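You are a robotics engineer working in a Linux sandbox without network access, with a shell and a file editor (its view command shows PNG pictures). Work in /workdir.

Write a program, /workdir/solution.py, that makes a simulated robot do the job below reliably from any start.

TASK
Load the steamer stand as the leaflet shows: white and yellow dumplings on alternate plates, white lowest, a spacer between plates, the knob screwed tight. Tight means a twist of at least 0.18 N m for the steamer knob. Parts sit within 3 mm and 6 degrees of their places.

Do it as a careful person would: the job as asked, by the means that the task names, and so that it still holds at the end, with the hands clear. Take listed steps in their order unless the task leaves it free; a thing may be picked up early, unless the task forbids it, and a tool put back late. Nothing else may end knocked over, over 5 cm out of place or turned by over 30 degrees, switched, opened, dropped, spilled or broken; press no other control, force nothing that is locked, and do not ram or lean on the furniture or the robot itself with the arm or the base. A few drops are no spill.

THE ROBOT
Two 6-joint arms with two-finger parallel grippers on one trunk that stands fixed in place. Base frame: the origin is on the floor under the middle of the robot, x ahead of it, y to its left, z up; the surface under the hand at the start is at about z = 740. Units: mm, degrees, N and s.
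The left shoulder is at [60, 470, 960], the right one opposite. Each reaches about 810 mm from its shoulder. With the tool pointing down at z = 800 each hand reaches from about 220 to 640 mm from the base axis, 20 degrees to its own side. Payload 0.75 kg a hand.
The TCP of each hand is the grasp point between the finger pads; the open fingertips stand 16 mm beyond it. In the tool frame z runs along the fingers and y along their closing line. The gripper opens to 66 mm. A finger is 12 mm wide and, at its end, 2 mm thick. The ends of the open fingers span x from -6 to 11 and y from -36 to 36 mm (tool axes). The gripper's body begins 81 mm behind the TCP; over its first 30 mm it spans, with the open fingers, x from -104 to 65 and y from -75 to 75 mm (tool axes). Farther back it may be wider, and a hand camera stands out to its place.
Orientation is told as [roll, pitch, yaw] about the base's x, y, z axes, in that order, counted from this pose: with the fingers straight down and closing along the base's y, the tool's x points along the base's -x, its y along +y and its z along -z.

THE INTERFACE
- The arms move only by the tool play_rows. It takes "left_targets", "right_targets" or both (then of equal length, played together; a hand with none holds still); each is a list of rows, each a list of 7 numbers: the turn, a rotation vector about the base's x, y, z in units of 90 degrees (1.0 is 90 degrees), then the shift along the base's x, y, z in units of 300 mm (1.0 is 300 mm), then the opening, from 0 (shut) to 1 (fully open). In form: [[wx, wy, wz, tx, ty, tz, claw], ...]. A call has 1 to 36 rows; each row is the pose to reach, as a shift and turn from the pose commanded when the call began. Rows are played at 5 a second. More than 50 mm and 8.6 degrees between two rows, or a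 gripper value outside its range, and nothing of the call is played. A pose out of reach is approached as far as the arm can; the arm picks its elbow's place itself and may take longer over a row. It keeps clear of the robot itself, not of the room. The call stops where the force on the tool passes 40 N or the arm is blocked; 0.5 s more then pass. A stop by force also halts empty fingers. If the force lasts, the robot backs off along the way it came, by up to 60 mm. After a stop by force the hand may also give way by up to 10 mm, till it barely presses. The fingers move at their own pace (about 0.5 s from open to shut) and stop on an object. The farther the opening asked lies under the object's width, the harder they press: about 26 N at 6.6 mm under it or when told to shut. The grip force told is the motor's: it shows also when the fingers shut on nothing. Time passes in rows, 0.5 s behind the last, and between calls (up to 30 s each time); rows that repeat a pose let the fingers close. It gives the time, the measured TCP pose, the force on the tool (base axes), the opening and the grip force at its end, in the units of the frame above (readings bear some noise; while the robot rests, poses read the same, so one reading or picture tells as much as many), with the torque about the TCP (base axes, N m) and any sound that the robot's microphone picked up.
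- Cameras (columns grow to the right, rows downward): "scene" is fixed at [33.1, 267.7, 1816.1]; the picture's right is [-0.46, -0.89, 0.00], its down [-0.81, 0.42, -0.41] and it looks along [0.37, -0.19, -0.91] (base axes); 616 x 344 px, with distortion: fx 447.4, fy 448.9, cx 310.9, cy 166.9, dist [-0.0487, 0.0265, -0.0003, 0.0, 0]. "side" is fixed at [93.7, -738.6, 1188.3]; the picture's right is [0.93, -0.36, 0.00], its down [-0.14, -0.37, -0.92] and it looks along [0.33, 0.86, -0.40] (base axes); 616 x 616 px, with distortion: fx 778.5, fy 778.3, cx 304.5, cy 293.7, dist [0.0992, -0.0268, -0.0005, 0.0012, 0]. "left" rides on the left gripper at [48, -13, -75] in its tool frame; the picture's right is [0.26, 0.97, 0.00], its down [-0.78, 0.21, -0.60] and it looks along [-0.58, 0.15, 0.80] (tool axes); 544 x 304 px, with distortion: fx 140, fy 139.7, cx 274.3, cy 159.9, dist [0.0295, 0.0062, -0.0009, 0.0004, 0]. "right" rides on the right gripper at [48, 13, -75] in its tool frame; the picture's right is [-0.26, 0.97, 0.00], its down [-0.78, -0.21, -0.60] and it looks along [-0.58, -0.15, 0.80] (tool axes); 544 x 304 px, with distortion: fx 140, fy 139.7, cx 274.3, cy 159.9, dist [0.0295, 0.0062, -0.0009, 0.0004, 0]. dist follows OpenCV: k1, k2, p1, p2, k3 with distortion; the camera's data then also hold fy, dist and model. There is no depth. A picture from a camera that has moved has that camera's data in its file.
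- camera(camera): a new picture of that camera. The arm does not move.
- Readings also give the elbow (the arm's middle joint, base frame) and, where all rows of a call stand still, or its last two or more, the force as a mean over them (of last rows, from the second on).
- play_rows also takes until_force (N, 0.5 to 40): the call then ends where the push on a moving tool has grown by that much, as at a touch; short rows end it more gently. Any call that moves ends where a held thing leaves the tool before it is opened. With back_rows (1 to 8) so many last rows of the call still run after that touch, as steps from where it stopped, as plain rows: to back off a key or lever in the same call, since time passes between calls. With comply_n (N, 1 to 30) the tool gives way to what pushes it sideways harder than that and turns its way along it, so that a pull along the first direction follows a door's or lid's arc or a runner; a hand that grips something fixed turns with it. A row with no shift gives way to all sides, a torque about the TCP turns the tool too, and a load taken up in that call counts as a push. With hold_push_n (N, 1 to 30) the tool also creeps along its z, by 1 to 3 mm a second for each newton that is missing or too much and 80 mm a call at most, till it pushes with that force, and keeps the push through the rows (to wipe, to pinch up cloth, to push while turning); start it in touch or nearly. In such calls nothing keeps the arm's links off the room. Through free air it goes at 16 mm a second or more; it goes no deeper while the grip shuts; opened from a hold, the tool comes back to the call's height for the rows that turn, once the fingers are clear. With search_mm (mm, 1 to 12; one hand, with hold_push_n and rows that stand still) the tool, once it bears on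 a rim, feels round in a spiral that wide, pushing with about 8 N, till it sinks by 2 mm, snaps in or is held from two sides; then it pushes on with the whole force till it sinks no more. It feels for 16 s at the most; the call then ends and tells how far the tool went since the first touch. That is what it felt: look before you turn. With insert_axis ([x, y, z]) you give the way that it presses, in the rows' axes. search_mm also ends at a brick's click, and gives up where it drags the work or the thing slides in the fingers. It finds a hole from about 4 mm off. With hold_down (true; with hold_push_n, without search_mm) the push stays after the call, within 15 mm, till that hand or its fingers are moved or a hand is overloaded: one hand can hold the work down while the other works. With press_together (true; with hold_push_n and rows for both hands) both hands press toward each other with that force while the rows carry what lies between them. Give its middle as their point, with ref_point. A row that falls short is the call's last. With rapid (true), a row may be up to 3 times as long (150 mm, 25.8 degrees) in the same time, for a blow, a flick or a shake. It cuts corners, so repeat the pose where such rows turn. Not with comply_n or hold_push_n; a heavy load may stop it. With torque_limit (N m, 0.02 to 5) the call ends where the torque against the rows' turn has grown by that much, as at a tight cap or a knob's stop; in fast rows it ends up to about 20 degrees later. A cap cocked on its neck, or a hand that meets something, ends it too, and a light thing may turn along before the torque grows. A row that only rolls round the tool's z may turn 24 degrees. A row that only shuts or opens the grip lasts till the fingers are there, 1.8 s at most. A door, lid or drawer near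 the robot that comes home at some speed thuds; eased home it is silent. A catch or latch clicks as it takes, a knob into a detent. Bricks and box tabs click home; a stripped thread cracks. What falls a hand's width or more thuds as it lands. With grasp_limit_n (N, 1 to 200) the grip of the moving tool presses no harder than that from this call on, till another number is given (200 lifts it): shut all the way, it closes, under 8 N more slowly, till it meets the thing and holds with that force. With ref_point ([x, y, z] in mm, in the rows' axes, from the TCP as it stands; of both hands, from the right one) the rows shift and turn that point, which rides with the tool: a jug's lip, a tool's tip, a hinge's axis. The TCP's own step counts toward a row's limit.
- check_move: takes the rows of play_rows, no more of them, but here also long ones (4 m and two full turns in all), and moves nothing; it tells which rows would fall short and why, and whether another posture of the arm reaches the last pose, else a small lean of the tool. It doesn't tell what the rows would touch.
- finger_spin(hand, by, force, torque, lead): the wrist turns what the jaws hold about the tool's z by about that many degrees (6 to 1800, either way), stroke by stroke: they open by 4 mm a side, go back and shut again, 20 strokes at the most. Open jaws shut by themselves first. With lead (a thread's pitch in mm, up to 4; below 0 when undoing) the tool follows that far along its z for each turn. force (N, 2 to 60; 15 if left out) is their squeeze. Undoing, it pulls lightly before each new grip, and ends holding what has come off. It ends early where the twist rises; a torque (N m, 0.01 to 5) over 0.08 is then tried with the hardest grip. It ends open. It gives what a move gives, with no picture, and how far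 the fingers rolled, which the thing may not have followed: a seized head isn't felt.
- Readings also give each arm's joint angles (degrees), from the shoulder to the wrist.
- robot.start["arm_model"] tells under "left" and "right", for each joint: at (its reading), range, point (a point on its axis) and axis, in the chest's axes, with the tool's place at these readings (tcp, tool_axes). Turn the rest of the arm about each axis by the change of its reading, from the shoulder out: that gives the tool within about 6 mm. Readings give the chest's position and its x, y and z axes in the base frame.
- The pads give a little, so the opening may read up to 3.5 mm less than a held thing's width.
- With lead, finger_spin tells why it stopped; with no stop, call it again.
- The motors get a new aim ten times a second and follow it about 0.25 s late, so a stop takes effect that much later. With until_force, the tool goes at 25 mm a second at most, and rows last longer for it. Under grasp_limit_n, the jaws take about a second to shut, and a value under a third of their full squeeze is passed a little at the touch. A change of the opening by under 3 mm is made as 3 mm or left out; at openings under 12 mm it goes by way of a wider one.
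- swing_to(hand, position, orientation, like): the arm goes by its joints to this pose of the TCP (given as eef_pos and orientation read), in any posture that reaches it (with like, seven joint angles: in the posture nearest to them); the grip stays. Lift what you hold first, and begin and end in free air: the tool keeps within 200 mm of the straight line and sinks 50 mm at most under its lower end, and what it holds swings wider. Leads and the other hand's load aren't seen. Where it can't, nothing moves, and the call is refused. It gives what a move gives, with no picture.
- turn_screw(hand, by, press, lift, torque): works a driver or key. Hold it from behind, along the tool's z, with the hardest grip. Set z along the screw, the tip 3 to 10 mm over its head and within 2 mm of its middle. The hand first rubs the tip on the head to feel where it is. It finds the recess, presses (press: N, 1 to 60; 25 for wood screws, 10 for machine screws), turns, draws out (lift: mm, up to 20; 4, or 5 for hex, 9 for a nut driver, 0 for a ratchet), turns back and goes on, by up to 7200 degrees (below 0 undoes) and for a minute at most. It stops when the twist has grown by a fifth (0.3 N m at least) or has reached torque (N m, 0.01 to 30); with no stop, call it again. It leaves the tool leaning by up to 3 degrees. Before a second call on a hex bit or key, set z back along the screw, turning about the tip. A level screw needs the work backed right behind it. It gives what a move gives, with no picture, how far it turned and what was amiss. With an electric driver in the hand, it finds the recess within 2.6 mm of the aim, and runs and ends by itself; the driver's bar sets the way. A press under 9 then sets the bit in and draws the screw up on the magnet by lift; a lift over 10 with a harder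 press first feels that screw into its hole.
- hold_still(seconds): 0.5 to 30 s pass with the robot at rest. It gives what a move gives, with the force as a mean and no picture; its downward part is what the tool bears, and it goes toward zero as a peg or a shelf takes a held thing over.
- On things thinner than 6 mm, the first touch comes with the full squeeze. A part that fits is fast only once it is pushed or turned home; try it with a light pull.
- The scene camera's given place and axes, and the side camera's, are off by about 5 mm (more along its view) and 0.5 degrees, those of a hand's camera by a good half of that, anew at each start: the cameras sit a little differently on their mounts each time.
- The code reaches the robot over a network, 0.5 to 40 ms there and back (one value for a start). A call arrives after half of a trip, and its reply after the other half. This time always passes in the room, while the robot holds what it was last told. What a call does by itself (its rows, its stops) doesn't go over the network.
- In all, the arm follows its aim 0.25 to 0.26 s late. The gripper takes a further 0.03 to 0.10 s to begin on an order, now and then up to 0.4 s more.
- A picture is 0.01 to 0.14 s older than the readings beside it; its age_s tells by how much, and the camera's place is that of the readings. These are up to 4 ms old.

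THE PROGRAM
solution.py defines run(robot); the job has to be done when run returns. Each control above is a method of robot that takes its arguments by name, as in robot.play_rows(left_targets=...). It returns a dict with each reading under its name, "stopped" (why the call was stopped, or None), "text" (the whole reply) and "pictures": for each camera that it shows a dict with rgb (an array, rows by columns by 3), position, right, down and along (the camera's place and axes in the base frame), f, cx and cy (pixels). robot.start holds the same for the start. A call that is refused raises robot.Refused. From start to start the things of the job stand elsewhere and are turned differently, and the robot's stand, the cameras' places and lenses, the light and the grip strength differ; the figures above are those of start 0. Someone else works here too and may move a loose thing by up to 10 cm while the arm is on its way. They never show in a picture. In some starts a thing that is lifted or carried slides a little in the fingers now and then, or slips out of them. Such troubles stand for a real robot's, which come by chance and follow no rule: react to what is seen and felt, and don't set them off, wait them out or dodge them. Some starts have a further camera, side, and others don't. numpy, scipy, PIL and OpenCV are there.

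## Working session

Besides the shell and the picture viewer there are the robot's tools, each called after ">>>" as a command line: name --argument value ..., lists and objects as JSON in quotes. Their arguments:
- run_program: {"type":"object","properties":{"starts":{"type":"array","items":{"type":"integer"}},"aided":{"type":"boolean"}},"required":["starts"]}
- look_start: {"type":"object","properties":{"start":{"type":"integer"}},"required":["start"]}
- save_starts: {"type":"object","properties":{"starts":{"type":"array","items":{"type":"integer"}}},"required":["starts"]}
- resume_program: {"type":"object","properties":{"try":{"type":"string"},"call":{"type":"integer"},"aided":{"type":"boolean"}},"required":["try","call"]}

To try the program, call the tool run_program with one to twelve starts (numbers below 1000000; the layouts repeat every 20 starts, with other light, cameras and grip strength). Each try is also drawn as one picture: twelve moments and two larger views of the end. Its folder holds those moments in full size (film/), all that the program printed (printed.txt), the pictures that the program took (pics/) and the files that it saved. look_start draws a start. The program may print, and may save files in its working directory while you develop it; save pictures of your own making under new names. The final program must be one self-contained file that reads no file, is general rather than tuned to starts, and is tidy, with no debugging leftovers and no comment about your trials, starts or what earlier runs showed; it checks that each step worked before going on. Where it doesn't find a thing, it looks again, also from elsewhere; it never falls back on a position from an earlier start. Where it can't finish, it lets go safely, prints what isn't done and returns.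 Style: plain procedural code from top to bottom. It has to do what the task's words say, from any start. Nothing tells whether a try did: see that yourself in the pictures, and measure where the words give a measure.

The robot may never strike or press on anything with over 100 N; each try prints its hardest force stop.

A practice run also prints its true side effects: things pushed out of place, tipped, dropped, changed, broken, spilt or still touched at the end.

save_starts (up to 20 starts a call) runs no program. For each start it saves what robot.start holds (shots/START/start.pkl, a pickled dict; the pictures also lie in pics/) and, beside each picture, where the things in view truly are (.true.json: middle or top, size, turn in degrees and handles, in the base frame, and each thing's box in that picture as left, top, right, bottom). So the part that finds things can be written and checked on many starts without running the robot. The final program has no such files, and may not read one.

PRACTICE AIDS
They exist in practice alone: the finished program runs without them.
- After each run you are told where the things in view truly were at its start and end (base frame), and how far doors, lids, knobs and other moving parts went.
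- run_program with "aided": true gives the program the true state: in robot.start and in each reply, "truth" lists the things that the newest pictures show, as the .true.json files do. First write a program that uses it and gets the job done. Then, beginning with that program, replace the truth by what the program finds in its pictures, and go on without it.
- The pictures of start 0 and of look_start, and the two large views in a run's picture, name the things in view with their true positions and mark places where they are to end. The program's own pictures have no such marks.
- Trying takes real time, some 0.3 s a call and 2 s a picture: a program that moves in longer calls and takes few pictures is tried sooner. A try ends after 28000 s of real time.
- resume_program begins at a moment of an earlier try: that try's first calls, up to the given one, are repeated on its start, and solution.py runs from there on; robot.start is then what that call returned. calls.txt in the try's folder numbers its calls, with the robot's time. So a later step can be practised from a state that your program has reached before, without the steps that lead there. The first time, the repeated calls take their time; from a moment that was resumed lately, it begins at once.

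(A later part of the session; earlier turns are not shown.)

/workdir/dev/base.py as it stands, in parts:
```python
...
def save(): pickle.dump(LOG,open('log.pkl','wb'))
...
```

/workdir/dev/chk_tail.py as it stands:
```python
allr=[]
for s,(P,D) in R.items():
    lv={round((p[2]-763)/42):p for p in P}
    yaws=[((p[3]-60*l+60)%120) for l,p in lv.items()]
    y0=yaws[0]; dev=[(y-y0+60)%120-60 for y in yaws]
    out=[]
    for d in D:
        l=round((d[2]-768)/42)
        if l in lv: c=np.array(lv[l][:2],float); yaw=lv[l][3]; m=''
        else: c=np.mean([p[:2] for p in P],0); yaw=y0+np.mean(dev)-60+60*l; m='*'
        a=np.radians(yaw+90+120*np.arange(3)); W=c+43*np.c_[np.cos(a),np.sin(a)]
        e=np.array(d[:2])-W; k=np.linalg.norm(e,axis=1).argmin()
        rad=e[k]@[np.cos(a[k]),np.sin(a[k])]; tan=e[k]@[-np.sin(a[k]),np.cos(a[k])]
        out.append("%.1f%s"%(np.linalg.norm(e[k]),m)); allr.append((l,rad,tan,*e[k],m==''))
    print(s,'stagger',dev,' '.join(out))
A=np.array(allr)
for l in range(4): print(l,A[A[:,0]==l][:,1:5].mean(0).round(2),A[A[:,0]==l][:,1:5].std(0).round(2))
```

```bash
cd /workdir && cat > dev/chk049.py <<'E'
import numpy as np
R={
136:([(377,41,805,-5),(377,42,763,-64),(377,42,847,55)],[(341,66,768),(416,60,852),(373,0,852),(411,17,810),(338,24,810),(412,18,894),(417,62,768),(374,-1,768),(341,67,852)]),
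138:([(429,-84,847,-28),(429,-84,889,-88),(429,-84,763,-148)],[(450,-45,768),(387,-85,768),(386,-84,852),(473,-82,810),(410,-122,810),(406,-47,894),(452,-120,768),(449,-46,852),(452,-122,852)]),
139:([(332,12,763,-58),(332,12,805,-119),(332,12,847,-180)],[(368,35,768),(368,35,852),(295,33,852),(331,56,810),(370,-9,810),(368,-7,894),(334,-31,768),(295,33,768),(331,-31,852)]),
140:([(388,54,805,177),(388,55,763,-122),(388,54,847,117)],[(391,99,768),(350,35,768),(423,33,852),(426,74,810),(385,12,810),(352,76,894),(425,32,768),(390,98,852),(349,35,852)]),
141:([(417,-71,847,-30),(417,-71,763,-148),(417,-71,889,152)],[(374,-72,768),(439,-33,852),(375,-71,852),(394,-34,810),(396,-108,810),(394,-34,894),(440,-107,768),(437,-32,768),(438,-108,852)]),
143:([(416,-71,889,-11),(416,-71,805,-130),(416,-71,847,169)],[(385,-44,768),(456,-57,852),(409,-112,852),(423,-30,810),(375,-86,810),(449,-99,894),(457,-56,768),(409,-113,768),(383,-43,852)]),
146:([(442,-104,805,-140),(442,-104,847,-80),(442,-105,763,160)],[(417,-73,768),(415,-72,852),(427,-144,852),(458,-63,810),(400,-111,810),(471,-138,894),(485,-97,768),(428,-145,768),(485,-97,852)]),
149:([(438,-98,805,-16),(438,-97,889,-137),(438,-97,763,164)],[(408,-66,768),(479,-88,852),(408,-67,852),(449,-56,810),(397,-108,810),(467,-129,894),(479,-87,768),(427,-138,768),(425,-138,852)]),
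150:([(378,-46,763,173),(378,-46,847,-65),(378,-47,805,-127)],[(417,-31,768),(344,-21,768),(372,-90,768),(412,-72,810),(384,-6,810),(339,-64,810),(416,-28,852),(343,-22,852),(374,-89,852)]),
151:([(441,-105,763,-136),(441,-105,889,-77),(441,-105,847,-138)],[(471,-136,768),(454,-64,852),(399,-113,852),(412,-74,810),(484,-95,894),(430,-145,894),(453,-65,768),(400,-115,768),(468,-137,852)]),
153:([(440,-98,805,-77),(440,-98,889,-78),(439,-97,763,-137)],[(452,-56,768),(397,-105,768),(397,-105,852),(483,-87,810),(411,-66,810),(411,-64,894),(468,-128,768),(452,-57,852),(467,-129,852)]),
197:([(394,-45,763,-130),(394,-45,889,-71),(394,-45,805,169)],[(401,-1,768),(353,-58,768),(425,-73,852),(434,-31,810),(361,-17,810),(361,-16,894),(426,-72,768),(401,-2,852),(353,-59,852)]),
}
exec(open('/workdir/dev/chk_tail.py').read())
E
python dev/chk049.py; python - <<'E'
from PIL import Image, ImageDraw
import glob
ds=sorted(glob.glob('/workdir/runs/049*'))
W=Image.new('RGB',(640*3,360*4))
for i,d in enumerate(ds):
    im=Image.open(d+'/film.png').convert('RGB').crop((0,620,640,980)); ImageDraw.Draw(im).text((5,345),d[-3:],fill=(255,0,0)); W.paste(im,(640*(i%3),360*(i//3)))
W.save('/workdir/v/a.png')
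E
cat runs/048*/printed.txt runs/049*/printed.txt | sort | uniq -c; grep -l Mishap runs/04[89]*/printed.txt | wc -l; cmp solution.py runs/049_start197/solution.py && echo same; grep -n "open(\|pickle\|truth\|imwrite\|DEBUG" solution.py; grep -n "#" solution.py | cut -c1-150
```

```text
136 stagger [0, 1, 0] 0.4 0.2 0.9 1.4 1.2 0.9* 1.8 0.1 0.8
138 stagger [0, 0, 0] 1.3 1.1 1.5 1.1* 1.2* 0.6 0.5 0.2 1.5
139 stagger [0, -1, -2] 0.5 1.9 0.6 1.0 0.4 2.4* 0.5 1.3 1.0
140 stagger [0, 1, 0] 1.8 0.2 2.6 0.6 1.2 1.6* 0.6 1.1 0.9
141 stagger [0, 2, 2] 0.5 0.9 1.0 0.7* 0.8* 0.6 0.5 1.1 0.6
143 stagger [0, 1, 0] 1.9* 0.7 1.7 1.4 0.7 0.6 0.9* 1.0* 0.6
146 stagger [0, 0, 0] 2.8 1.1 0.5 1.4 0.6 1.5* 0.8 0.8 0.8
149 stagger [0, -1, 0] 0.1 1.1* 0.8* 1.1 0.8 0.6 0.8 0.9 1.1*
150 stagger [0, 2, 0] 1.9 0.9 1.5 0.9 1.8 0.6 1.0 0.7 0.3
151 stagger [0, -1, -2] 0.1 0.3 0.9 0.6* 1.1 1.9 1.3 0.8 1.8
153 stagger [0, -1, 0] 0.4 1.7 2.2* 1.7 0.6 2.1 0.6 0.6* 1.8*
197 stagger [0, -1, -1] 1.7 1.8 1.6* 0.7 0.6 1.0 1.1 1.2* 0.5*
0 [-0.13 -0.14  0.31  0.22] [0.91 0.72 0.75 0.83]
1 [-0.15  0.04  0.04  0.26] [0.81 0.63 0.71 0.71]
2 [-0.27 -0.15 -0.39  0.25] [0.77 0.84 0.7  0.83]
3 [0.1  0.21 0.11 0.45] [1.19 0.69 0.87 0.98]
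      2 Mishap: no hand gets at the knob.
      2 Mishap: the hand does not get where it should.
      1 Mishap: the plate sits too badly in the fingers.
      5 Mishap: the plate slipped out of the fingers.
      2 Mishap: the spacer is not where it should be.
      3 Mishap: the stand is not where it should be.
      1 Mishap: the white dumpling slipped out of the fingers.
      1 Mishap: the yellow dumpling is not where it should be.
     24 The steamer is loaded and its knob is tight.
12
same
15:# The robot.
24:SAG = np.array([0, 0.184, 0.077, 0.19, 0.3, 0])  # degrees for each N m
28:# The platform, the trunk and the arms' bases as upright cylinders: x, y, radius and top.
30:UPRIGHT_REACH, LEANING_REACH = 535.0, 690.0  # from the shoulder, at the height of the rod's top
31:FIRST_REACH = 520.0  # how far ahead the hands go before the parts are found
32:# How far joint angles, camera mount and arm base may be off their readings.
35:# The left gripper's rail, its carriages, the hand camera, a second camera's housing and the motor.
39:# Sections of a finger: z, its span in x, its span in y beyond the half opening.
43:# The parts. A profile lists (radius, height) from the foot to the top.
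45:TABLE_MARGIN = 20.0  # how far the table goes on beyond the outermost parts, at the least
46:CLUTTER_GAP, CLUTTER_TOP = 30.0, 90.0  # room left for whatever stands to either side of the parts
54:TIGHT = 0.18  # N m
63:# The mouths of a bore: radius, height, and whether they face up or down.
65:# How much a step in brightness and a step in gold count toward a part's edge.
68:STABLE = {0: 0.09, 91: 0.06, 133: 0.06}  # the likeliest leans, and by how much they are favoured
87:HELD_UP = 16.0  # N; the joints' friction alone reads less
90:LOW_STACK = 2  # plates; a taller stack tips if the stand is slid by its top
92:# Views over a hand's half of the table: x, y, turn of the hand and its tilt.
97:# What is known at the moment: the robot, its arms, the calibration, the parts.
101:# ---------------------------------------------------------------- geometry
192:# -------------------------------------------------------------- kinematics
276:# ---------------------------------------------------------------- pictures
340:# ------------------------------------------------------ outlines of the parts
523:# ----------------------------------------------------------- finding parts
777:        # In glare the floor of a well passes for a white dumpling, though best for one that is impossibly low.
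809:        # A round part shows no turn about its own axis.
837:# ------------------------------------------------------------------ motion
965:# ---------------------------------------------------------------- planning
1012:            # The fingertips may dip into the wells of the plate that they work on.
1129:    # Close to the rod, the way in and out leads over its top.
1144:    # The robot keeps clear of its own body by its readings.
1169:        # The camera measures best what lies straight below it.
1191:# -------------------------------------------------- calibration and survey
1354:        # From close by, the views may disagree by some pixels though each of them shows the part well.
1380:# ---------------------------------------------------------- handling parts
1465:        # A plate turns at the least touch, so the fingers open wide only above the wall of its well.
1675:        # From a little above its seat a part slides home by itself.
1691:# ----------------------------------------------------------------- the job
1791:        # The shutting fingers may turn the hub until its flats lie against them.
1993:                # Once the stack is tall, no hand may get past it to fetch the knob.
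```

View /workdir/v/a.png

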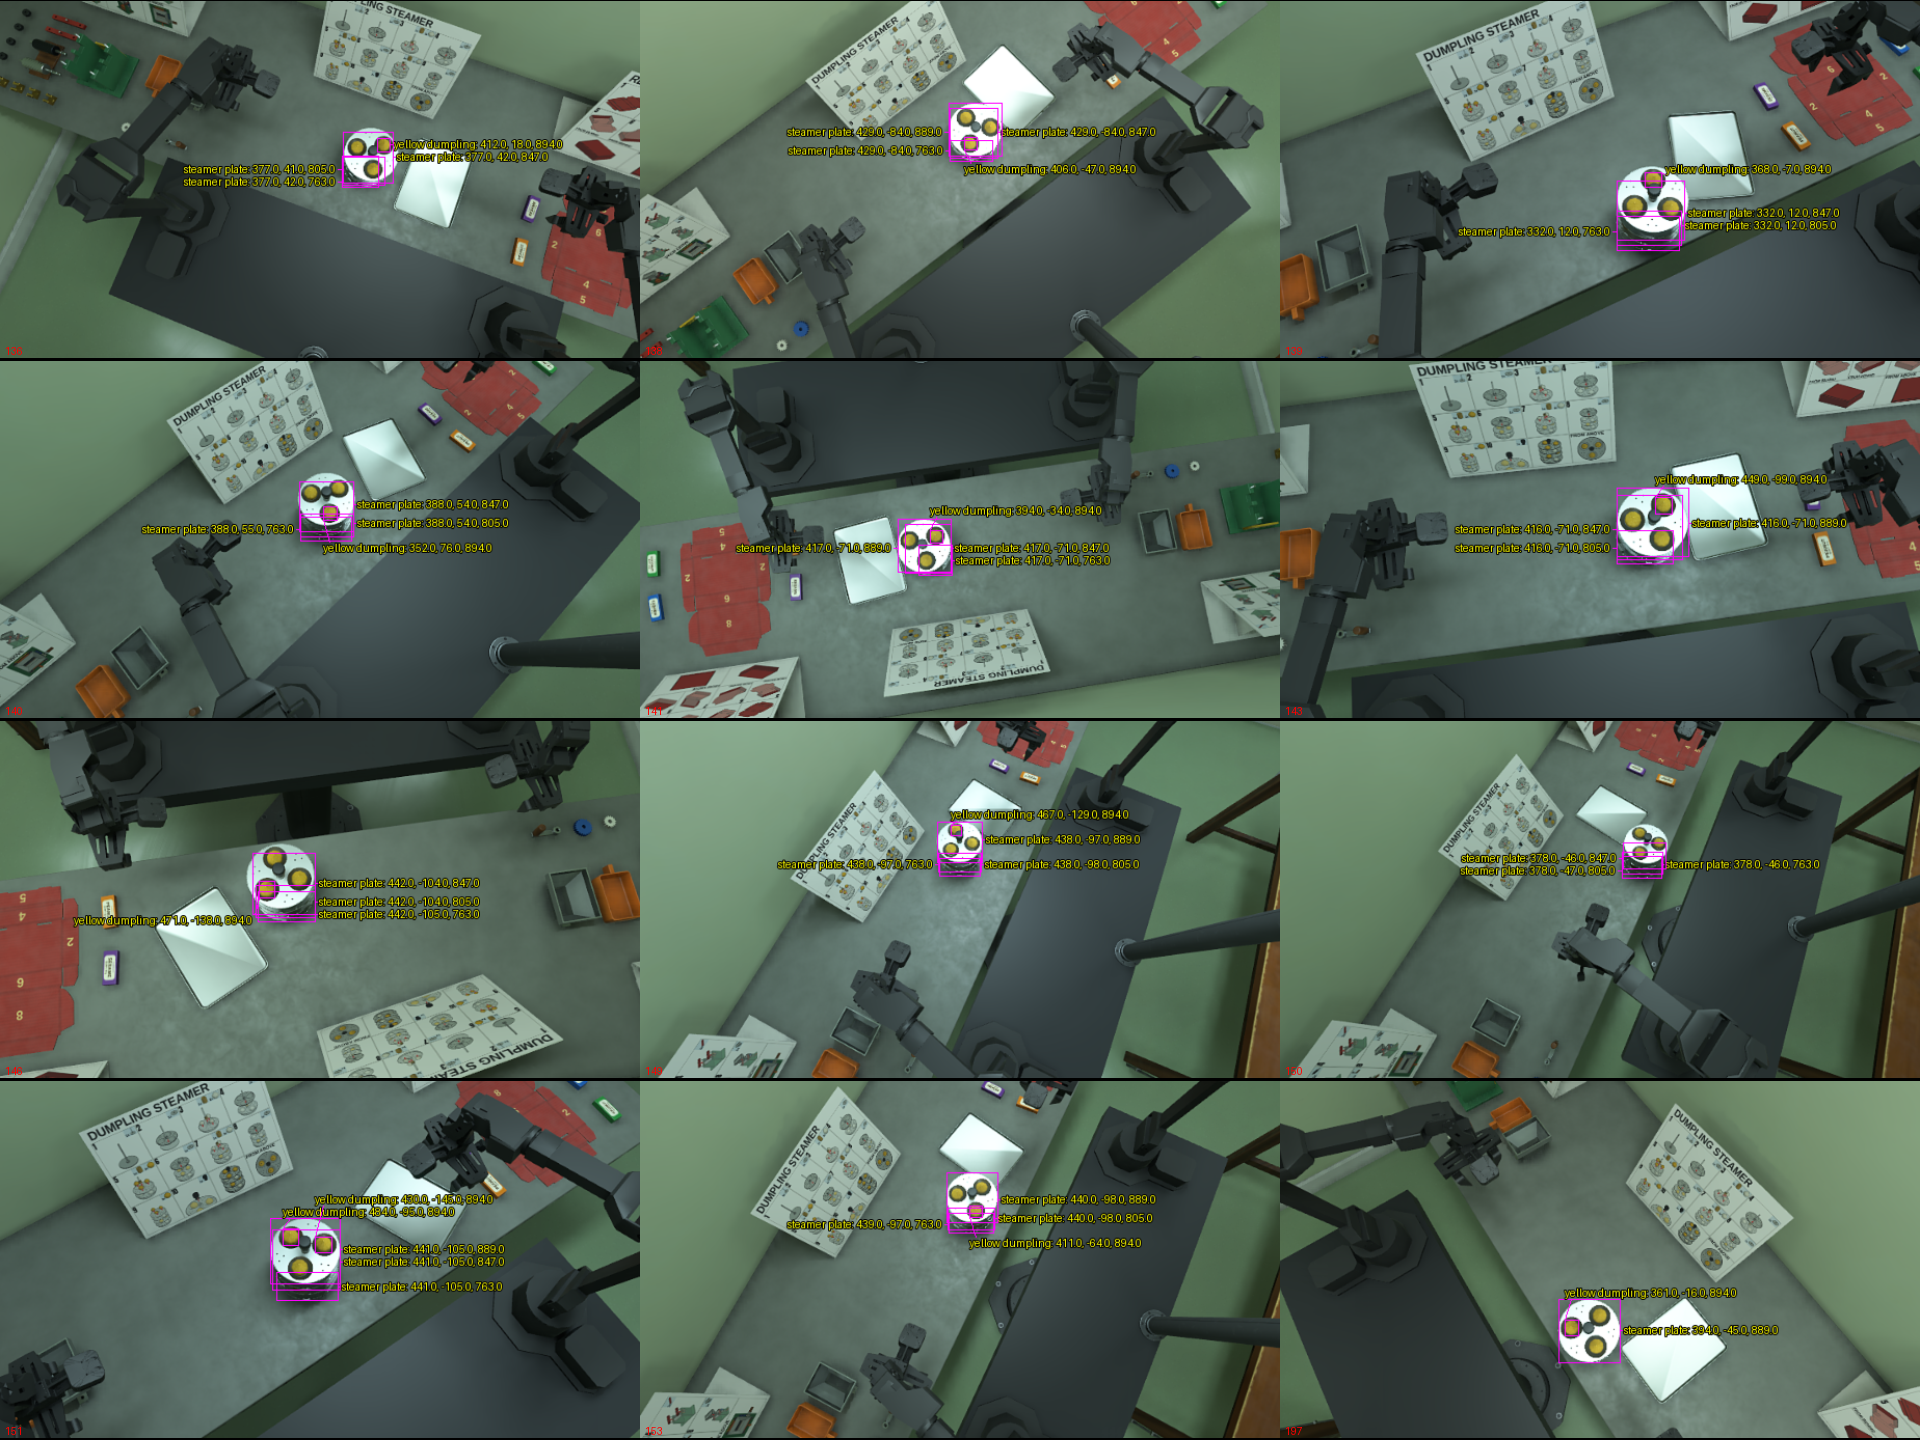

